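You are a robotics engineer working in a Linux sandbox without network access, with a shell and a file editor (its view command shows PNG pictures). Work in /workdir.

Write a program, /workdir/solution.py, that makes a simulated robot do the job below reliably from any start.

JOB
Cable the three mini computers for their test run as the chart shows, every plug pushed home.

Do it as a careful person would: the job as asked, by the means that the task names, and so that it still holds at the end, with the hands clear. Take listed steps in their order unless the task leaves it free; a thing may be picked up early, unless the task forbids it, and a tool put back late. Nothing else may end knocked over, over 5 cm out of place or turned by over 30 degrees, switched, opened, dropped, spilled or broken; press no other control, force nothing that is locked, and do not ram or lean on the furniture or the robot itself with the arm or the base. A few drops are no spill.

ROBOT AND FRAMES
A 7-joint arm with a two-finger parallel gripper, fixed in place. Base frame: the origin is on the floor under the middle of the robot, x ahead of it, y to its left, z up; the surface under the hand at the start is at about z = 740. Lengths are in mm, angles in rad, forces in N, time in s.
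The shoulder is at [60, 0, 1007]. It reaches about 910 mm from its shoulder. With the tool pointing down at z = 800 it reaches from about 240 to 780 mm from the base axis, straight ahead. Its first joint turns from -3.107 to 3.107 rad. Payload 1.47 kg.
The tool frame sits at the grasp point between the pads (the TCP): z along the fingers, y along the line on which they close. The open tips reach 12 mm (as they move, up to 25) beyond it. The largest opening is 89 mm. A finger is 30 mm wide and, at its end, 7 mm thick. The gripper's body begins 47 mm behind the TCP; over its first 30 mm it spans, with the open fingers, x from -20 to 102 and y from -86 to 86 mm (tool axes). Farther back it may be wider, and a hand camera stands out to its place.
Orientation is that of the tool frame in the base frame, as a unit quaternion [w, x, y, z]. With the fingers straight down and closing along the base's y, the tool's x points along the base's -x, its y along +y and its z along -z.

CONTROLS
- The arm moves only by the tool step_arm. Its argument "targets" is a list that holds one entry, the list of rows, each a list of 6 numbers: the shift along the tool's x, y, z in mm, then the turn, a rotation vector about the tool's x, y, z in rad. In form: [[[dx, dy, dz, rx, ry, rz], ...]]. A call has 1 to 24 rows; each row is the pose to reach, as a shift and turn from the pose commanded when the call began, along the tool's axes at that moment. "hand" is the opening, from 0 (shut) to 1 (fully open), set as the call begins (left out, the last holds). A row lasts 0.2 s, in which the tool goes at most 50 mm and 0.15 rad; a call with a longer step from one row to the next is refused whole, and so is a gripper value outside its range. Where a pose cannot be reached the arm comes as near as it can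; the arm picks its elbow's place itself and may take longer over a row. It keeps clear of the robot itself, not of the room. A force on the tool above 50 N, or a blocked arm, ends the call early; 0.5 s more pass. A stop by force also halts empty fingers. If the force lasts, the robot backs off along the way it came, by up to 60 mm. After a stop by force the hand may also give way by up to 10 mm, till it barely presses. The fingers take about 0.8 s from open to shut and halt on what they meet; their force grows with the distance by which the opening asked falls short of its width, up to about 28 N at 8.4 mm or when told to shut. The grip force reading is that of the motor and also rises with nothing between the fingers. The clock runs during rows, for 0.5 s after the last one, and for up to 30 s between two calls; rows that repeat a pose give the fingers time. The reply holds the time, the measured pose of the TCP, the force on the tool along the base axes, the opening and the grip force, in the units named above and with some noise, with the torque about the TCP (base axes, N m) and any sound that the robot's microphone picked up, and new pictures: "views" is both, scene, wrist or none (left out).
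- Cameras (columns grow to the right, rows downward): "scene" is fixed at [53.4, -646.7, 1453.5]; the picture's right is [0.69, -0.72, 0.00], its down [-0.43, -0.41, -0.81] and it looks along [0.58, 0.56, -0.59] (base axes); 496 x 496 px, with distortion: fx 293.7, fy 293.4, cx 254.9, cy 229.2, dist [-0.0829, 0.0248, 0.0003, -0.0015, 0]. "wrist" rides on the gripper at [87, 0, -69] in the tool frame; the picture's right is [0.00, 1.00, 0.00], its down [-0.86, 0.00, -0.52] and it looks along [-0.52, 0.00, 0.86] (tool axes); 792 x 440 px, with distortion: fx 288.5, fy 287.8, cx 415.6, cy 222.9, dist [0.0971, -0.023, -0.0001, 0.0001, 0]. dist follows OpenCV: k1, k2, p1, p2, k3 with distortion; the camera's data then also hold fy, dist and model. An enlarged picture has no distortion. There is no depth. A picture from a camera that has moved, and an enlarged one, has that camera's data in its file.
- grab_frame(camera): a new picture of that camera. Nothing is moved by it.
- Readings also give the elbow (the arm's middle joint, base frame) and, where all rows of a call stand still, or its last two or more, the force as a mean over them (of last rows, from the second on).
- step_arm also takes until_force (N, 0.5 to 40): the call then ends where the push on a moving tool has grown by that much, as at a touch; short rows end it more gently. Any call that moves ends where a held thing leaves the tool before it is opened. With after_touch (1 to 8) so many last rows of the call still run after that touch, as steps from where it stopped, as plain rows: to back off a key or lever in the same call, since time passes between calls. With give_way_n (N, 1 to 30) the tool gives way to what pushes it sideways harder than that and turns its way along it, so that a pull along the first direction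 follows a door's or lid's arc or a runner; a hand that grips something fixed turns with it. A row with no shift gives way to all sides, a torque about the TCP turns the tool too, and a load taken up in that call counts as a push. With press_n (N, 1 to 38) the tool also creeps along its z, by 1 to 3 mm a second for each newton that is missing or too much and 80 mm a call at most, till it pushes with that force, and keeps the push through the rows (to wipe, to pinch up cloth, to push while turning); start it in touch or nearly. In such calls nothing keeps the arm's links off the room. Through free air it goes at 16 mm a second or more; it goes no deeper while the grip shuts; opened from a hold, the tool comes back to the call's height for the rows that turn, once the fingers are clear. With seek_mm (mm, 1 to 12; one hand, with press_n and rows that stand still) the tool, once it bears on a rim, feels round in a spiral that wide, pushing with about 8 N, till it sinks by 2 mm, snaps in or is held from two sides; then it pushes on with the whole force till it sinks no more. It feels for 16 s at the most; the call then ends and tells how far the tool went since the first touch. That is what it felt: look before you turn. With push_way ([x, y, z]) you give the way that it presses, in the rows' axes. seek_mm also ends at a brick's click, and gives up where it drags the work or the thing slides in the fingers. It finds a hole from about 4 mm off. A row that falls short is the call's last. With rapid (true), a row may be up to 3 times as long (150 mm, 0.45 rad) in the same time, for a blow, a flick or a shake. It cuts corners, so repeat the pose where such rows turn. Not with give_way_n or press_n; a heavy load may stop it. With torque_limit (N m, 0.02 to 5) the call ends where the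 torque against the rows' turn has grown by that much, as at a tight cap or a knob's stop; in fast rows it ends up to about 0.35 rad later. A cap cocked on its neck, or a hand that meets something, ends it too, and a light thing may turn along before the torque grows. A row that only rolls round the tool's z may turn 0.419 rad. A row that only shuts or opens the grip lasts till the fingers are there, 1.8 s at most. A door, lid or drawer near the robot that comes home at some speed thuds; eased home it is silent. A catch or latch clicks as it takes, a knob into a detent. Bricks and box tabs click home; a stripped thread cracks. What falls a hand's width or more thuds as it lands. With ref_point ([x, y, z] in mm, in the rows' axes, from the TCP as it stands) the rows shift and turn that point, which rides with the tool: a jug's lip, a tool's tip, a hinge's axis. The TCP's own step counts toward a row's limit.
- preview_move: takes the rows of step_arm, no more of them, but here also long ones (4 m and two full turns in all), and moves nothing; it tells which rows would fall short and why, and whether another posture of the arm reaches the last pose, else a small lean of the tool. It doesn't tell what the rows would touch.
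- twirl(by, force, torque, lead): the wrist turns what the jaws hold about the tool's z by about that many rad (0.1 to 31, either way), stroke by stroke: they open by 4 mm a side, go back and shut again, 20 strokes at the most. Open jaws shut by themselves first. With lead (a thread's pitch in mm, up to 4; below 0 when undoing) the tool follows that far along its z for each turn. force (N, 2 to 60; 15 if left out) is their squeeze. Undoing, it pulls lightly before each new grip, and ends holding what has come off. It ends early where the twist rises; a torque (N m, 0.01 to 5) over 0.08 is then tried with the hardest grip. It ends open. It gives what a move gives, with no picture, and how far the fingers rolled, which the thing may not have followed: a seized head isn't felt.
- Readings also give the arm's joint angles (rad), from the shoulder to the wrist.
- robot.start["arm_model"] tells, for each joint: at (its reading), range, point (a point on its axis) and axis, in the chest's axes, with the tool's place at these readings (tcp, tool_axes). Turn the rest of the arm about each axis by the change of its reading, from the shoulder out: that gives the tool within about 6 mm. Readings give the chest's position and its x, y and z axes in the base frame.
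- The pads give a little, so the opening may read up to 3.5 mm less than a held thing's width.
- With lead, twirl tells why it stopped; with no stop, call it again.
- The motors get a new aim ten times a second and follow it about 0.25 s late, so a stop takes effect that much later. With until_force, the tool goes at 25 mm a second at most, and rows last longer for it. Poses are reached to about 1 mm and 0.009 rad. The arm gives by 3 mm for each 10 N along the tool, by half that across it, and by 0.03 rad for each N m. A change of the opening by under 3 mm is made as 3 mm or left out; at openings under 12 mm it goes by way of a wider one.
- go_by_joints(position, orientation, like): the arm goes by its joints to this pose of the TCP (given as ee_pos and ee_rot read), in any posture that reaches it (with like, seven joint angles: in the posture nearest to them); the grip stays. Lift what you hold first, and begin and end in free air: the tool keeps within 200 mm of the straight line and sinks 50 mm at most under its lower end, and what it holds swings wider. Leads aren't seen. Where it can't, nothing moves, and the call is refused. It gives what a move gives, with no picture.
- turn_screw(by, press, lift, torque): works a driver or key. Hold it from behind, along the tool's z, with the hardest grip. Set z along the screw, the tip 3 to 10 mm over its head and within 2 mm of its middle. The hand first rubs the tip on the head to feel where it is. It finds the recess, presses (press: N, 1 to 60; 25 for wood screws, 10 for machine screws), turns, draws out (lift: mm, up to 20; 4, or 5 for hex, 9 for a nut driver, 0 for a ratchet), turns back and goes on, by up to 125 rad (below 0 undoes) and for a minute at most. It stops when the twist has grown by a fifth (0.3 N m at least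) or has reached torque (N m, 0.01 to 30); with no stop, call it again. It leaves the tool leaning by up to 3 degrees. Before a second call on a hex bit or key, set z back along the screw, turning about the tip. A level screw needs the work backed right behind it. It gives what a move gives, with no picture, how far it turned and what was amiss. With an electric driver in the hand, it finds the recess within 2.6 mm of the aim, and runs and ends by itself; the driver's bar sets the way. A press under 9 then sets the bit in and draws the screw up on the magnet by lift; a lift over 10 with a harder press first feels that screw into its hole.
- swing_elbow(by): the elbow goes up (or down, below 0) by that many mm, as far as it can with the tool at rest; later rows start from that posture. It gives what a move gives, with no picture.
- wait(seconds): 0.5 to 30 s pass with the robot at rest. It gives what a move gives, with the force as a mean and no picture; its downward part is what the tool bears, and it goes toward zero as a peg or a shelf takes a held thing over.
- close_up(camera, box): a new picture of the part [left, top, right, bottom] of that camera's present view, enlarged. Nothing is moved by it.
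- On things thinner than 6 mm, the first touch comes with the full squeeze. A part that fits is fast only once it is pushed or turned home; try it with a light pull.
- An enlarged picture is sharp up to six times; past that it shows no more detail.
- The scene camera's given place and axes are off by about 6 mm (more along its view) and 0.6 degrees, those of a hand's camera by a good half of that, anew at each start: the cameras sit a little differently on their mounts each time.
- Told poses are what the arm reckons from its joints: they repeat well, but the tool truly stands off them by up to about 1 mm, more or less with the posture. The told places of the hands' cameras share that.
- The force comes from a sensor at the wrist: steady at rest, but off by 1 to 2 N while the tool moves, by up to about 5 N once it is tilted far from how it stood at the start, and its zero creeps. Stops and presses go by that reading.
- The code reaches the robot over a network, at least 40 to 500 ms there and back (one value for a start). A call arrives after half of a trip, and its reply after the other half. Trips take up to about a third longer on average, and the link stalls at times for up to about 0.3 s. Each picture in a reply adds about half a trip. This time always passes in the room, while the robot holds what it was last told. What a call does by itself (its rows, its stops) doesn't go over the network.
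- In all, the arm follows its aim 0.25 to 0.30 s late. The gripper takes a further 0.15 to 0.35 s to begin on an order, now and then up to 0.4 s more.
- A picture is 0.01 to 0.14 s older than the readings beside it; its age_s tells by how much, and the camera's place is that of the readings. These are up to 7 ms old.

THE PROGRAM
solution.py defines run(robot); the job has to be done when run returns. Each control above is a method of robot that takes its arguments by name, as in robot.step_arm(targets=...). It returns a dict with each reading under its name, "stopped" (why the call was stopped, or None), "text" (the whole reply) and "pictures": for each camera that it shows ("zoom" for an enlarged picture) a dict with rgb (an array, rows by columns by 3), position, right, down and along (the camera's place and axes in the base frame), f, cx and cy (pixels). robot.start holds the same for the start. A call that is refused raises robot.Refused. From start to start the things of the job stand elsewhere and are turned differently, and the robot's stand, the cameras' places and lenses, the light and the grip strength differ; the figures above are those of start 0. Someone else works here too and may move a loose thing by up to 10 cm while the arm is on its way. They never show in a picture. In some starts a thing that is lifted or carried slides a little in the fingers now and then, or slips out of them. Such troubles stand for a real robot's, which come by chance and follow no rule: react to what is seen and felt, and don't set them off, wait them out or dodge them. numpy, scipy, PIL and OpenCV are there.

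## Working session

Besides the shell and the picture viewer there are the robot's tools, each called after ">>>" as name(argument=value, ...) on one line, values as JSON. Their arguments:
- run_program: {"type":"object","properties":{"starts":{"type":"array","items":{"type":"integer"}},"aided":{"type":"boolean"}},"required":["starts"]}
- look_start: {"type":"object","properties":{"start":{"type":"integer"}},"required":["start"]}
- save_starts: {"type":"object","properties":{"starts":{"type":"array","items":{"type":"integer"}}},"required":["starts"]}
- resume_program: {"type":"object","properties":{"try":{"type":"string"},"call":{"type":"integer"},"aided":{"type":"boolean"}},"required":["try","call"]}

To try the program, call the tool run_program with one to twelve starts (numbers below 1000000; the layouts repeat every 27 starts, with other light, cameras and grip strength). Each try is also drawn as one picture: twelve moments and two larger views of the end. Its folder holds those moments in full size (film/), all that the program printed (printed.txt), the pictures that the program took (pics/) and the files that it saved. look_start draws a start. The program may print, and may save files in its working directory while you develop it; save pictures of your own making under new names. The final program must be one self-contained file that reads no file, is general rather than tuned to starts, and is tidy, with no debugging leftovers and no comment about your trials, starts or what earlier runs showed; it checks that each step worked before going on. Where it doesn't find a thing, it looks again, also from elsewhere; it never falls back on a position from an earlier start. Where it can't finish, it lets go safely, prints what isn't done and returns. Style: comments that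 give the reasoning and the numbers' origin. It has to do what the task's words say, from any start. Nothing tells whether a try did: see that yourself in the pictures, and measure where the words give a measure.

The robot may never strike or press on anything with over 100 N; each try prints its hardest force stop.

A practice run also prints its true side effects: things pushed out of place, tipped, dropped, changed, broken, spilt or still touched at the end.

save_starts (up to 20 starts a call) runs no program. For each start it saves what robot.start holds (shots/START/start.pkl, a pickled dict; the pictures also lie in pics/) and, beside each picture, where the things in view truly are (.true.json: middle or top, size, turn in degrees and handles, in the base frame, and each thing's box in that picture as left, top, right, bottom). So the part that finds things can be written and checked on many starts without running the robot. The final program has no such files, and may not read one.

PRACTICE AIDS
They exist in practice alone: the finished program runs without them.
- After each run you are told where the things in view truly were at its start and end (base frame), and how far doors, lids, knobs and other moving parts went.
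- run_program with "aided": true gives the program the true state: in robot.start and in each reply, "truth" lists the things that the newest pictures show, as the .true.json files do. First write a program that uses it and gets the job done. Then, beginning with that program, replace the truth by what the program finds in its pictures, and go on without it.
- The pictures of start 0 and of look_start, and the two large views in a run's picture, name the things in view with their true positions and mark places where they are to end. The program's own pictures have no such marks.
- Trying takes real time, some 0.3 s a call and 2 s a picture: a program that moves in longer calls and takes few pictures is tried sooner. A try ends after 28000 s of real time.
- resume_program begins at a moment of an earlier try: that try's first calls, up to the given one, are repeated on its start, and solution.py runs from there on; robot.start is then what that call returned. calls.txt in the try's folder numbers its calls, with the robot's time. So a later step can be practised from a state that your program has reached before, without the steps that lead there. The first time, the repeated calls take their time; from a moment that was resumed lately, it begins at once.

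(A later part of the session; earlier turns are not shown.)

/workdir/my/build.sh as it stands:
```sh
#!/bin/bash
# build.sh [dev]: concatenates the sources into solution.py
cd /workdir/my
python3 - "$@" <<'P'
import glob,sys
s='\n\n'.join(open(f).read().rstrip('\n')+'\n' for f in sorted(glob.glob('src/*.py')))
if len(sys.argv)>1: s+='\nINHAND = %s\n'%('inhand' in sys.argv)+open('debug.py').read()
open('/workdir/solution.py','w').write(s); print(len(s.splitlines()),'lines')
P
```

```bash
cd /workdir/my && ./build.sh dev && wc -l src/*.py && python -c "import ast;ast.parse(open('/workdir/solution.py').read())"
```

```text
1689 lines
  152 src/a_head.py
  124 src/b_view.py
  149 src/c_rail.py
  258 src/d_scene.py
  133 src/e_arm.py
   78 src/f_grasp.py
  683 src/g_job.py
 1577 total
```

```bash
cd /workdir/my && cat src/g_job.py
```

```text
# ---------------------------------------------------------------- the job

CARRY = 85.0         # height of a carried plug above the bench: over the boxes and the arched cords
EYE = 228.0          # height of the camera for a survey: the open fingers pass 50 mm over the boxes
COLUMNS = np.array([360, 215, 70])      # of a survey of the whole bench, to each side of the green computer
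TOUCH = 5.0          # N; well above the sensor's noise, and about the least that pulls a plug out
TUG = 11.0           # N; twice what it takes to slide a cord through a tangle
STEPS = 70           # fourteen plugs, and four more tries for each
EASY = 4.0           # a grasp that costs more has something under a finger
TILTS = (0.08, 0.16, 0.24, 0.32, 0.4)    # forward: that adds reach, and keeps the hand off the boxes
AXIS = np.array([0, 0, 1.2])     # a socket's axis, from the middle of its mouth as the camera sees it

Lead = namedtuple("Lead", "colour ends path")    # the left end first; the path runs from it
Held = namedtuple("Held", "plug centre tilt flipped")    # its centre in the tool's axes; the tool's tilt against it
Option = namedtuple("Option", "cost plug socket side grasp")


def distance(a, b):
    return np.linalg.norm(a.centre - b.centre)


def pose_for(held, centre, yaw, roll=0.0):
    """The tool's pose that holds the plug level at centre."""
    tool = frame(yaw, 0, roll) @ tool_frame(0, held.tilt, flipped=held.flipped)
    return centre - tool @ held.centre, tool


class Job:
    def __init__(self, robot):
        self.arm = Arm(robot)
        self.rail = None
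        self.plugged = {}         # socket's name: the plug in it
        self.leads = []           # the leads that still have a loose end, as last seen
        self.tried = defaultdict(list)    # for each link, its fruitless steps since the last success
        self.missed = []          # where the fingers have got nothing since the last success
        self.doubtful = set()     # sockets whose plugs may not be home
        self.sure = set()         # and those whose plugs have been heard or felt to be home
        self.stirred = False      # a tangled lead has been moved, and its neighbours with it
        self.surveys = 0

    # ------------------------------------------------------------ looking

    def look_from(self, x, y, height=EYE, tilts=(-0.25, -0.1, 0.05, 0.2, 0.35), retreat=230):
        """A picture from above this spot.  Out of reach, the hand tilts forward and retreats to keep it in view."""
        arm, green = self.arm, self.rail.state[1]
        for tilt in tilts:
            eye = np.array([max(x - retreat * (tilt - tilts[0]), self.rail.face(y) - 350),
                            np.clip(y, green - 420, green + 420), self.rail.bench + height])
            yaw = arm.side * max(arm.side * np.arctan2(eye[1], eye[0] + 70) + 0.2, 0)    # off the wrist's stop
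            tool = tool_frame(yaw, tilt)
            tcp = eye - tool @ CAMERA_SEAT
            if arm.posture(tcp, tool, arm.side) is not None:
                break
        return arm.look(tcp, tool)

    def turn_to(self, y):
        """Ready the wrist for looking at the bench around y."""
        self.arm.take_side(self.arm.side if y * self.arm.side < 80 else -self.arm.side)

    def look_along(self, offsets):
        """Two staggered rows of pictures, at these distances from the green computer."""
        face, green = self.rail.state[:2]
        jitter = 25 * (self.surveys % 3 - 1)
        spots = [((face - 130, green + y + 30 + jitter), (face - 335, green + y - 30 + jitter)) for y in offsets]
        return [self.look_from(*spot) for k, pair in enumerate(spots) for spot in pair[::(-1) ** k]]

    def look_at_sockets(self):
        """The boxes from five sides and 230 mm off, for the calibration."""
        side = self.arm.side
        target = self.rail.state[:3] + (0, 200 if side < 0 else -130, 0)
        views = []
        for yaw, tilt, roll in ((0, 0.5, 0), (0.7 * side, 0.3, 0), (0, 0, 0), (0, 0.3, 0.4), (0, 0.3, -0.4)):
            tool = tool_frame(yaw, tilt, roll)
            views.append(self.arm.look(target - tool @ (CAMERA_SEAT + 230 * np.array([-0.45, 0, 0.89])), tool))
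        return views

    def prepare(self):
        """Find the rail, calibrate arm and camera on its sockets, and find the leads."""
        arm = self.arm
        arm.take_side(arm.side, anew=True)
        for x, y in ((380, 0), (340, -60), (420, 60), (400, -130)):
            self.rail = Rail.find(arm.look(np.array([x, y, 1000.0]), tool_frame(0, 0.6)), 740.0)
            if self.rail is None:
                continue
            sockets, bench = [], []
            for first in (True, False):
                if not first:
                    arm.take_side(-arm.side)
                sockets += self.look_at_sockets()
                bench += self.look_along(-arm.side * COLUMNS)
            if self.rail.calibrate(sockets + bench, arm.model):
                arm.note(arm.reply)
                self.take_stock(bench, COLOURS)
                return True
        return False

    def take_stock(self, views, colours, middle=None):
        """Carve the scene, all of it or the part around middle, and bring the leads up to date."""
        face, green = self.rail.state[:2]
        right, left = (green - 520, green + 540) if middle is None else (middle - 280, middle + 280)
        views = [view if view.labels is not None else view.label(self.rail) for view in views]
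        scene = Scene(views, self.rail, (face - 440, right), (face + 40, left))
        found = []
        for colour in colours:
            leads = self.pair_up(scene, colour)
            earlier = [lead for lead in self.leads if lead.colour == colour]
            for lead in leads[:len(earlier)]:
                earlier.remove(min(earlier, key=lambda old: self.change(old, lead.ends)))
            earlier = earlier[:len(self.open_links(colour)) - len(leads)]
            self.leads = [lead for lead in self.leads if lead.colour != colour] + leads + earlier
            found += leads
        return scene, found

    @staticmethod
    def change(lead, ends):
        """How unlike the lead's last places these two plugs lie: from 0 to about 10."""
        return min(sum(min(distance(a, b) / 12, 4.5) + distance(a, b) / 300 for a, b in zip(lead.ends, order))
                   for order in (ends, ends[::-1]))

    def loose_plugs(self, scene, colour):
        return [plug for plug in scene.find_plugs(colour)
                if all(distance(plug, seated) > 16 for seated in self.plugged.values())]

    def pair_up(self, scene, colour):
        """Which plugs belong to one lead: by its cord, and by where its ends lay before."""
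        links = self.open_links(colour)
        if not links:
            return []
        plugs = [self.plugged[name] for link in links for name in link[1:] if name in self.plugged]
        plugs += self.loose_plugs(scene, colour)[:2 * len(links) + 2]
        # With all of them in sight they must pair up; otherwise a pair has to prove itself.
        worth = 100 if len(plugs) >= 2 * len(links) else 29
        pairs = []
        for i, a in enumerate(plugs[:-1]):
            for b, (cost, path) in zip(plugs[i + 1:], scene.trace(a, plugs[i + 1:])):
                folded = 2 + min(abs(distance(a, b) - 42) / 8 + abs(wrap(a.yaw - b.yaw)) / 0.25, 8)
                prior = min([folded] + [self.change(lead, (a, b)) for lead in self.leads if lead.colour == colour])
                if bool(a.socket) != bool(b.socket):
                    # A plug that still lies where another lead ended belongs to that lead.
                    prior += 12 * any(distance(b, end) < 8 for lead in self.leads if a not in lead.ends
                                      and lead.colour == colour for end in lead.ends)
                if cost > 25:
                    cost, path = 25, np.array([a.tail, b.tail])
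                ends, across = (a, b), np.cross((0, 0, 1), a.axes[:, 0] + b.axes[:, 0])
                if (a.centre - b.centre) @ across < 0:
                    ends, path = (b, a), path[::-1]
                if not (a.socket and b.socket):
                    pairs.append((cost + prior - 8 * (a.score + b.score - 1.7) - worth, Lead(colour, ends, path)))
        choices = (choice for count in range(len(links) + 1) for choice in itertools.combinations(pairs, count)
                   if len({plug for _, lead in choice for plug in lead.ends}) == 2 * count)
        return [lead for _, lead in min(choices, key=lambda choice: sum(cost for cost, _ in choice))]

    def survey(self, link, lead):
        """Look closely at where the lead was: (scene, the lead as it lies now or None)."""
        views, scene = [], None
        for attempt in range(3):
            x, y, _ = np.mean([plug.centre for plug in lead.ends if not plug.socket], 0)
            face = self.rail.face(y)
            x = min(x, face - 95)       # any nearer, the wrist would come close to the wall
            self.surveys += 1
            self.turn_to(y)
            # No two views share a row or a column, or parallel cords would leave ghosts between them.
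            spread = (-1) ** self.surveys * (1 + 0.25 * attempt)
            spots = [(x - 15, -55, EYE), (x - 150, -125, 250), (face - 310, -50, 270),
                     (face - 335, 110, 270), (x - 130, 15, EYE), (x - 60, 95, EYE)]
            # The lead may have been moved meanwhile, so old pictures are a last resort.
            views = views * (attempt == 2) + [self.look_from(at, y + spread * dy, height) for at, dy, height in spots]
            scene, found = self.take_stock(views, [link.colour], y)
            found = [new for new in found if self.serves(new, link)]
            if found:
                new = min(found, key=lambda new: self.change(lead, new.ends))
                loose = [plug for plug in new.ends if not plug.socket]
                clear = all(plug.score > 0.55 and abs(plug.centre[1] - y) < 130 for plug in loose)
                # Among like leads a begun one must be traced, and another should be the one that was meant.
                alone, begun = len(self.open_links(link.colour)) == 1, len(loose) == 1
                meant = alone or begun or attempt > 0 or self.change(lead, new.ends) < 4
                if attempt == 2 or (clear and meant and (alone or not begun or len(new.path) > 2)):
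                    return scene, new
                lead = new if meant else lead
        return scene, None

    def survey_all(self):
        self.surveys += 1
        self.stirred = False
        views = []
        for side in (self.arm.side, -self.arm.side):
            self.arm.take_side(side)
            views += self.look_along(-side * COLUMNS)
        return self.take_stock(views, COLOURS)[0]

    def inspect(self):
        """Look down on the seated plugs, and doubt those whose rear ends are not where they belong."""
        views = []
        for side in (self.arm.side, -self.arm.side):
            self.arm.take_side(side)
            for y in self.rail.state[1] + 45 - side * np.array([305, 220, 130, 45]):
                views.append(self.look_from(self.rail.face(y) - 80, y, EYE, (0.05, 0.2, 0.35), 0).label(self.rail))
        out = np.array([0, 1, 2.5, 4, 6, 8, 10])
        for name, link in LINK_OF.items():
            plug = self.home(name, link.colour)
            near = sorted(views, key=lambda view: abs(view.position[1] - plug.centre[1]))[:2]
            likeness = np.array([Plug(plug.colour, plug.centre + AXIS / 2 - d * plug.axes[:, 0], plug.axes).likeness(near)
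                                 for d in out])
            if name not in self.plugged and likeness.max() > 0.6:      # a plug has stuck there unnoticed
                ends = [end for lead in self.leads if self.serves(lead, link) for end in lead.ends if not end.socket]
                self.seat(plug, min(ends, key=lambda end: distance(end, plug), default=None))
                self.doubtful.add(name)
            elif name in self.plugged:
                # Cords may hide a plug, so one that was sure has to look like an empty socket, which scores -1.3.
                if likeness[out < 2].max() < (-0.9 if name in self.sure else max(likeness[out > 2].max(), 0.35)):
                    self.doubtful.add(name)

    def seat(self, plug, loose):
        """Note that the loose end of a lead is now this plug in its socket."""
        self.plugged[plug.socket] = plug
        leads = [lead._replace(ends=tuple(plug if end is loose else end for end in lead.ends)) for lead in self.leads]
        self.leads = [lead for lead in leads if not all(end.socket for end in lead.ends)]

    # ------------------------------------------------------------ planning

    def open_links(self, colour=None):
        return [link for link in CHART if colour in (None, link.colour)
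                and not (link.left in self.plugged and link.right in self.plugged)]

    def begun_links(self):
        return [link for link in CHART if (link.left in self.plugged) != (link.right in self.plugged)]

    def serves(self, lead, link):
        return lead.colour == link.colour and (
            {plug.socket for plug in lead.ends if plug.socket} == {name for name in link[1:] if name in self.plugged})

    def home(self, name, colour):
        """The plug as it sits when it is home: its body flush with the box."""
        axes = frame(-self.rail.state[3])
        plug = Plug(colour, self.rail.socket(name) - axes[:, 0] * BODY / 2, axes)
        plug.socket, plug.score = name, 0.9
        return plug

    def covering(self, link, lead):
        """How much of the lead would lie under the link's cord, which arches out like half an ellipse."""
        left, right = self.rail.socket(link.left), self.rail.socket(link.right)
        span = left[1] - right[1]
        axes = BODY + BOOT + 0.45 * np.sqrt(CORD_LENGTH[link.colour] ** 2 - span ** 2) + 25, span / 2 + 30
        points = np.r_[[plug.centre for plug in lead.ends], lead.path]
        radius = np.linalg.norm((points - (left + right) / 2)[:, :2] / axes, axis=1)
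        under = np.clip((1.15 - radius) / 0.3, 0, 1)
        return under[:2].sum() + 0.5 * under[2:].mean()

    def choose(self):
        """The next link and its lead: one that is begun, else the first in the order that buries least."""
        begun = self.begun_links()
        waiting = [(link, lead) for link in sorted(begun, key=lambda link: len(self.tried[link]))
                   for lead in self.leads if self.serves(lead, link)]
        if waiting and len(self.tried[waiting[0][0]]) < 6:
            return waiting[0]
        links = [link for link in self.open_links() if link not in begun]
        fitting = [[k for k, lead in enumerate(self.leads) if self.serves(lead, link)] for link in links]
        fitting = [ks + [None] * (len(ks) < len(self.open_links(link.colour))) * 1 for ks, link in zip(fitting, links)]
        best = np.inf, waiting[0] if waiting else (None, None)
        for picks in itertools.product(*fitting):
< truncated lines 261-398 >
... option.plug
        arm.take_side(option.side)
        view = self.hover(plug, option.grasp)
        if plug.likeness([view]) < (0.5 * plug.score - 0.1 if wary else -0.3):
            return None
        held = self.take(plug.fit(scene.views + [view], self.rail.bench), option.grasp)
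        if held:
            arm.move(arm.tcp + (0, 0, self.rail.bench + CARRY - plug.centre[2]), guard=TOUCH)
        return held

    def tipping_pose(self, held, centre, sense):
        """Where to let go so that a plug on its side falls flat, or None."""
        # Rolled by 49 degrees it is past its balance.  23 mm up, hand and forearm still clear the bench.
        for roll, yaw in itertools.product((0.85 * sense, -0.85 * sense), (held.plug.yaw, 0.0)):
            tcp, tool = pose_for(held, np.r_[centre[:2], self.rail.bench + 23], yaw, roll)
            clear = tool[0, 2] > -0.15 and (depth_in_hand((self.fixed() - tcp) @ tool, 25) < -8).all()
            if clear and self.arm.posture(tcp, tool, 0 if held.flipped else self.arm.side) is not None:
                return tcp, tool
        return None

    def put_down(self, held, centre, sense=1):
        """Lay the plug flat on the bench there, or where the cord lets it go."""
        arm, plug = self.arm, held.plug
        on_side = plug.kind is not POWER and abs(arm.opening - plug.kind.height) < 1.2
        tipping = on_side and self.tipping_pose(held, centre, sense)
        tcp, tool = tipping or pose_for(held, np.r_[centre[:2], self.rail.bench + plug.half[2] + 2], plug.yaw)
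        if arm.opening > CORD_RADIUS:
            arm.move(np.r_[tcp[:2], max(arm.tcp[2], tcp[2] + 60)], tool, guard=TOUCH)
            arm.move(np.r_[arm.tcp[:2], tcp[2] + 14], guard=4)
            arm.move(np.r_[arm.tcp[:2], tcp[2]], stride=1.5, guard=4)
        plug.centre = np.r_[(arm.tcp + arm.tool @ held.centre)[:2], self.rail.bench + plug.half[2]]
        if tipping:
            arm.grip(plug.kind.height + 9)
            arm.move(arm.tcp - arm.tool[:, 2] * 35, stride=5, guard=TOUCH)
            arm.move(arm.tcp + (0, 0, 70), tool_frame(plug.yaw, held.tilt, flipped=held.flipped), guard=TOUCH)
        self.withdraw(2 * plug.half[1] + 10)

    def feed(self, way, rest, limit):
        """Push on, each time 9 N harder than the plug resists, up to the limit.  True once it has snapped home."""
        arm = self.arm
        for _ in range(14):
            force = (rest - arm.force) @ way
            if "snap" in arm.heard or force > limit or arm.opening < 3:
                break
            if not arm.push(way * min(force + 9, limit + 4), rest):
                break
        return "snap" in arm.heard

    def push_home(self, way, rest):
        """The snap comes a millimetre before the plug is flush, so one more push follows it."""
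        arm = self.arm
        if self.feed(way, rest, 36.5):       # plugs take up to about 35 N
            arm.push(way * np.clip((rest - arm.force) @ way + 8, 20, 36), rest)
        return "snap" in arm.heard

    def is_caught(self, rest):
        """Is the nose in a socket?  Then the hand cannot step aside."""
        arm = self.arm
        aside = arm.tool[:, 1] * 7
        arm.push(aside, rest)
        caught = (rest - arm.force) @ unit(aside) > 3.5
        arm.ease(rest)
        return caught

    def enter(self, mouth, tool, way, rest):
        """Bring the nose into the socket; mouth is the TCP's place when it meets the face."""
        arm = self.arm
        arm.move(mouth + way * 8, tool, stride=1.5, guard=3.5)
        touch = (arm.tcp - mouth) @ way
        # A nose that has found its socket slides on under a light push; on the rim it stands.
        if self.feed(way, rest, 13) or (arm.tcp - mouth) @ way > max(touch, 0) + 3 or self.is_caught(rest):
            return True
        arm.move(mouth + way * (touch - 1.5), tool, stride=2)
        arm.stay(9, press_n=12, push_way=(way @ arm.tool).tolist(), seek_mm=7)
        return "snap" in arm.heard or self.is_caught(rest)

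    def carry(self, tcp, tool):
        """Take a held plug there, at this height.  Its cord may have to slide through a tangle."""
        arm = self.arm
        rest, beyond = arm.force, tcp + (0, np.copysign(25, tcp[1] - arm.tcp[1]), 0)     # to win some slack
        if arm.move(tcp, tool, guard=TOUCH):
            return True
        arm.move(beyond, tool, guard=max(TUG - np.linalg.norm(arm.force - rest), 1))
        return (arm.tcp - tcp) @ (beyond - tcp) > 0 and arm.move(tcp, tool, guard=TOUCH)

    def insert(self, held, name):
        """Carry the plug to the socket and push it in.  False: it is still in the hand, or lost."""
        arm, home = self.arm, self.home(name, held.plug.colour)
        tcp, tool = pose_for(held, home.centre + AXIS, home.yaw)
        way = home.axes[:, 0]
        mouth = tcp - way * home.kind.nose
        front = mouth - way * 10      # room for a plug that has slid forward in the fingers
        above = front + (0, 0, CARRY - SOCKET_HEIGHT)
        if not (self.holds_squarely(home) and self.carry(above, tool) and self.holds_squarely(home)):
            return False
        if arm.move(front, tool, guard=TOUCH) and arm.settle(front, tool, TOUCH, 0.7) and self.holds_squarely(home):
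            rest = arm.force
            arm.heard.discard("snap")
            inside = self.enter(mouth, tool, way, rest)
            snapped = inside and self.push_home(way, rest)
            arm.ease(rest)
            if (snapped or (inside and self.is_caught(rest))
                    or not arm.move(arm.tcp - way * ((arm.tcp - front) @ way), stride=2, guard=6)):
                self.seat(home, held.plug)
                (self.sure if snapped else self.doubtful).add(name)
                return True
        arm.move(above, guard=TOUCH)
        return False

    def press_again(self, name):
        """Push a seated plug from behind, with the fingers astride its boot.  How far they get tells if it is home."""
        arm, plug = self.arm, self.plugged[name]
        side = max((arm.side, -arm.side), key=lambda side: len(self.tilts([plug], side)))
        tilt = min(self.tilts([plug], side), default=TILTS[-1])
        way, tool = plug.axes[:, 0], tool_frame(plug.yaw, tilt)
        # The fingertips' front corners meet the body's rear face a little under its axis.
        flush = plug.centre + AXIS - (0, 0, 3) - way * BODY / 2 - tool @ (-FINGER, 0, TIP)
        behind = flush - way * (plug.kind.nose + 3)
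        arm.take_side(side, anew=True)
        arm.move(behind + (0, 0, 50), tool, opening=28)
        if arm.move(behind, tool, stride=10, guard=TOUCH) and arm.settle(behind, tool, TOUCH, 0.7):
            arm.grip(9)       # the boot is 8.5 mm thick, the narrowest body 12
            rest = arm.force
            arm.heard.discard("snap")
            met = not arm.move(flush + way * 5, tool, stride=1.5, guard=3.5)
            snapped = met and self.push_home(way, rest)
            arm.ease(rest)
            # The pads let the fingers get 1 to 3 mm past the rear face of a plug that is home; or they slip off it.
            past, *aside = (arm.tcp - flush) @ plug.axes
            if not snapped and not (met and past > -1 and np.hypot(*aside) < 6):
                self.unplug(plug, tilt)
                return
            self.sure.add(name)
        self.withdraw(20)

    def unplug(self, plug, tilt):
        """A plug that won't go home is drawn out and laid down, to start afresh."""
        arm, link, way = self.arm, LINK_OF[plug.socket], plug.axes[:, 0]
        if link not in self.open_links():
            ends = self.plugged[link.left], self.plugged[link.right]
            self.leads.append(Lead(link.colour, ends, np.array([end.tail for end in ends])))
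        del self.plugged[plug.socket]
        self.sure.discard(plug.socket)
        plug.socket = None
        self.tried[link].append("press")
        tcp, tool = Grasp(6.5, (4, 4), tilt).pose(plug, self.rail.bench)
        arm.grip(plug.kind.width + 8)
        arm.move(tcp, tool, stride=3, guard=TOUCH)
        arm.grip(0)
        held = Held(plug, (plug.centre - arm.tcp) @ arm.tool, tilt, False)
        if arm.move(arm.tcp - way * 30, stride=3, guard=35):
            self.put_down(held, plug.centre - way * 70)
        else:
            self.withdraw(plug.kind.width + 8)

    def handles(self, path, plug, scene):
        """Where the fingers could take hold of this end of a lead, in any posture: (cost, thing, grasp, side)."""
        things = [(plug, 0, BACKS, GAPS)] if plug.score > 0 else []      # without a score it is only a guess
        for k in range(3, min(len(path) - 3, 40), 3):
            x, y, _ = path[k - 3] - path[k + 3]
            # A cord has no front.  It may lie lower than it seems, and the pads are long enough to reach below it.
            centre = np.r_[path[k, :2], max(path[k, 2] - 15, self.rail.bench + CORD_RADIUS)]
            cord = Plug(plug.colour, centre, frame(np.arctan(y / (x or 1e-9))))
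            cord.half = np.array([FINGER, CORD_RADIUS, CORD_RADIUS])
            things.append((cord, 2 + 0.1 * k, (0,), CORD_GAPS))
        for thing, cost, backs, gaps in things:
            cost += EASY * sum(np.linalg.norm((thing.centre - place)[:2]) < 20 for place in self.missed)
            for side in (self.arm.side, -self.arm.side):
                tilts = self.tilts([thing], side)
                if tilts:
                    grasp = plan_grasp(thing, scene, self.fixed(), backs, gaps, tilts[::3], False)
                    if grasp.cost < (EASY if thing is plug else 2 * EASY):
                        yield cost + grasp.cost + 5 * grasp.shallow, thing, grasp, side
                    break

    def pull_out(self, lead, plug, scene):
        """Draw a plug that can't be taken to its socket from where it lies into the open, if need be by its cord."""
        arm = self.arm
        path = lead.path[::1 if plug is lead.ends[0] else -1]
        if len(path) < 3:
            path = scene.trace(plug, [None])[0][1]
        path = ndimage.uniform_filter1d(path, 3, axis=0, mode="nearest")
        _, thing, grasp, side = min(self.handles(path, plug, scene), key=lambda handle: handle[0], default=[None] * 4)
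        if thing is None:
            return False
        away = np.pi + np.clip(plug.yaw, -1.2, 1.2) + np.linspace(-1.2, 1.2, 9)
        step = self.free_spot(lead, plug, scene, np.concatenate([r * heading(away) for r in range(40, 121, 20)]))
        arm.take_side(side)
        self.hover(thing, grasp)
        held = self.take(thing, grasp)
        if held and thing is plug:
            self.put_down(held, plug.centre + step)
        elif held:
            start = arm.tcp
            arm.move(start + (0, 0, 8), guard=TOUCH)
            arm.move(arm.tcp + step, guard=TOUCH)
            plug.centre = plug.centre + (arm.tcp - start) * (1, 1, 0)
            self.withdraw(16)
        return True

    def recover(self, link, scene):
        """A plug that can't be made out is still on its cord: follow that from the other end, and pull."""
        known = [self.plugged[name] for name in link[1:] if name in self.plugged]
        for start in (known or self.loose_plugs(scene, link.colour))[:1]:
            path = scene.trace(start, [None])[0][1]
            along = path[-1] - path[max(len(path) - 4, 0)]
            lost = Plug(link.colour, path[-1] + unit(along) * (BODY / 2 + BOOT), frame(np.arctan2(along[1], along[0])))
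            self.pull_out(Lead(link.colour, (start, lost), path), lost, scene)

    def advance(self, link, lead):
        """One step toward this link: plug an end in, or make that possible.  Returns what it did."""
        tried = self.tried[link]
        scene, lead = self.survey(link, lead)
        if lead is None:
            scene = self.survey_all()
            if tried.count("search") % 3 == 1:
                self.inspect()
            elif tried.count("search") % 3 == 2:
                self.recover(link, scene)
            return "search"
        others = [other.path for other in self.leads if other is not lead]
        self.stirred |= len(lead.path) < 3 or any(cKDTree(path).query(lead.path)[0].min() < 10 for path in others)
        option = self.best_option(link, lead, scene)
        hard = option is None or option.grasp.cost > EASY
        # A plug that is hard to get at is pulled into the open; but what has not helped twice gives way to the other.
        if tried[-2:] == ["pick"] * 2 or (hard and tried[-2:] != ["pull"] * 2):
            plug = option.plug if option else next(plug for plug in lead.ends if not plug.socket)
            if self.pull_out(lead, plug, scene):
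                return "pull"
        if option is None or option.grasp.cost > 5 * EASY:
            return "wait"
        plug, origin = option.plug, option.plug.centre.copy()
        held = self.pick(option, scene, wary="pick" not in tried)
        if held and self.insert(held, option.socket):
            self.withdraw(plug.kind.width + 8)
            return "plug"
        if held:
            steps = lattice(*[np.arange(-120, 121, 20)] * 2, (0,)).reshape(-1, 3)
            self.put_down(held, origin + self.free_spot(lead, plug, scene, steps), (-1) ** tried.count("pick"))
        return "pick"

    def work(self, steps):
        """Go on till all plugs are in and have been seen or felt to be home."""
        inspected = False
        for _ in range(steps):
            if self.doubtful:
                self.press_again(self.doubtful.pop())
            elif "pop" in self.arm.heard:
                self.arm.heard.discard("pop")
                self.sure.clear()
                self.inspect()
            elif not self.open_links():
                if inspected:
                    return
                self.inspect()
                inspected = True
            elif self.stirred and not self.begun_links():
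                self.survey_all()
            else:
                inspected = False
                link, lead = self.choose()
                if link is None:
                    self.survey_all()
                    continue
                self.tried[link].append(self.advance(link, lead))
                if self.tried[link][-1] == "plug":
                    self.tried[link].clear()
                    self.missed.clear()
                elif len(self.tried[link]) % 4 == 0:     # it may be after the wrong thing
                    self.survey_all()


def run(robot):
    job = Job(robot)
    try:
        if job.prepare():
            job.work(STEPS)
    except robot.Refused as refusal:
        print(f"Stopped, because a move was refused: {refusal}")
        job.arm.grip(min(job.arm.opening + 10, FULLY_OPEN))
    job.arm.move(np.r_[job.arm.tcp[:2], 950])
    job.arm.move(np.array([380.0, job.arm.tcp[1] / 2, 1000.0]))
    for link in job.open_links():
        print(f"Not done: {link.left} to {link.right}")
    for name in job.doubtful:
        print(f"Not sure to be home: the plug in {name}")
```

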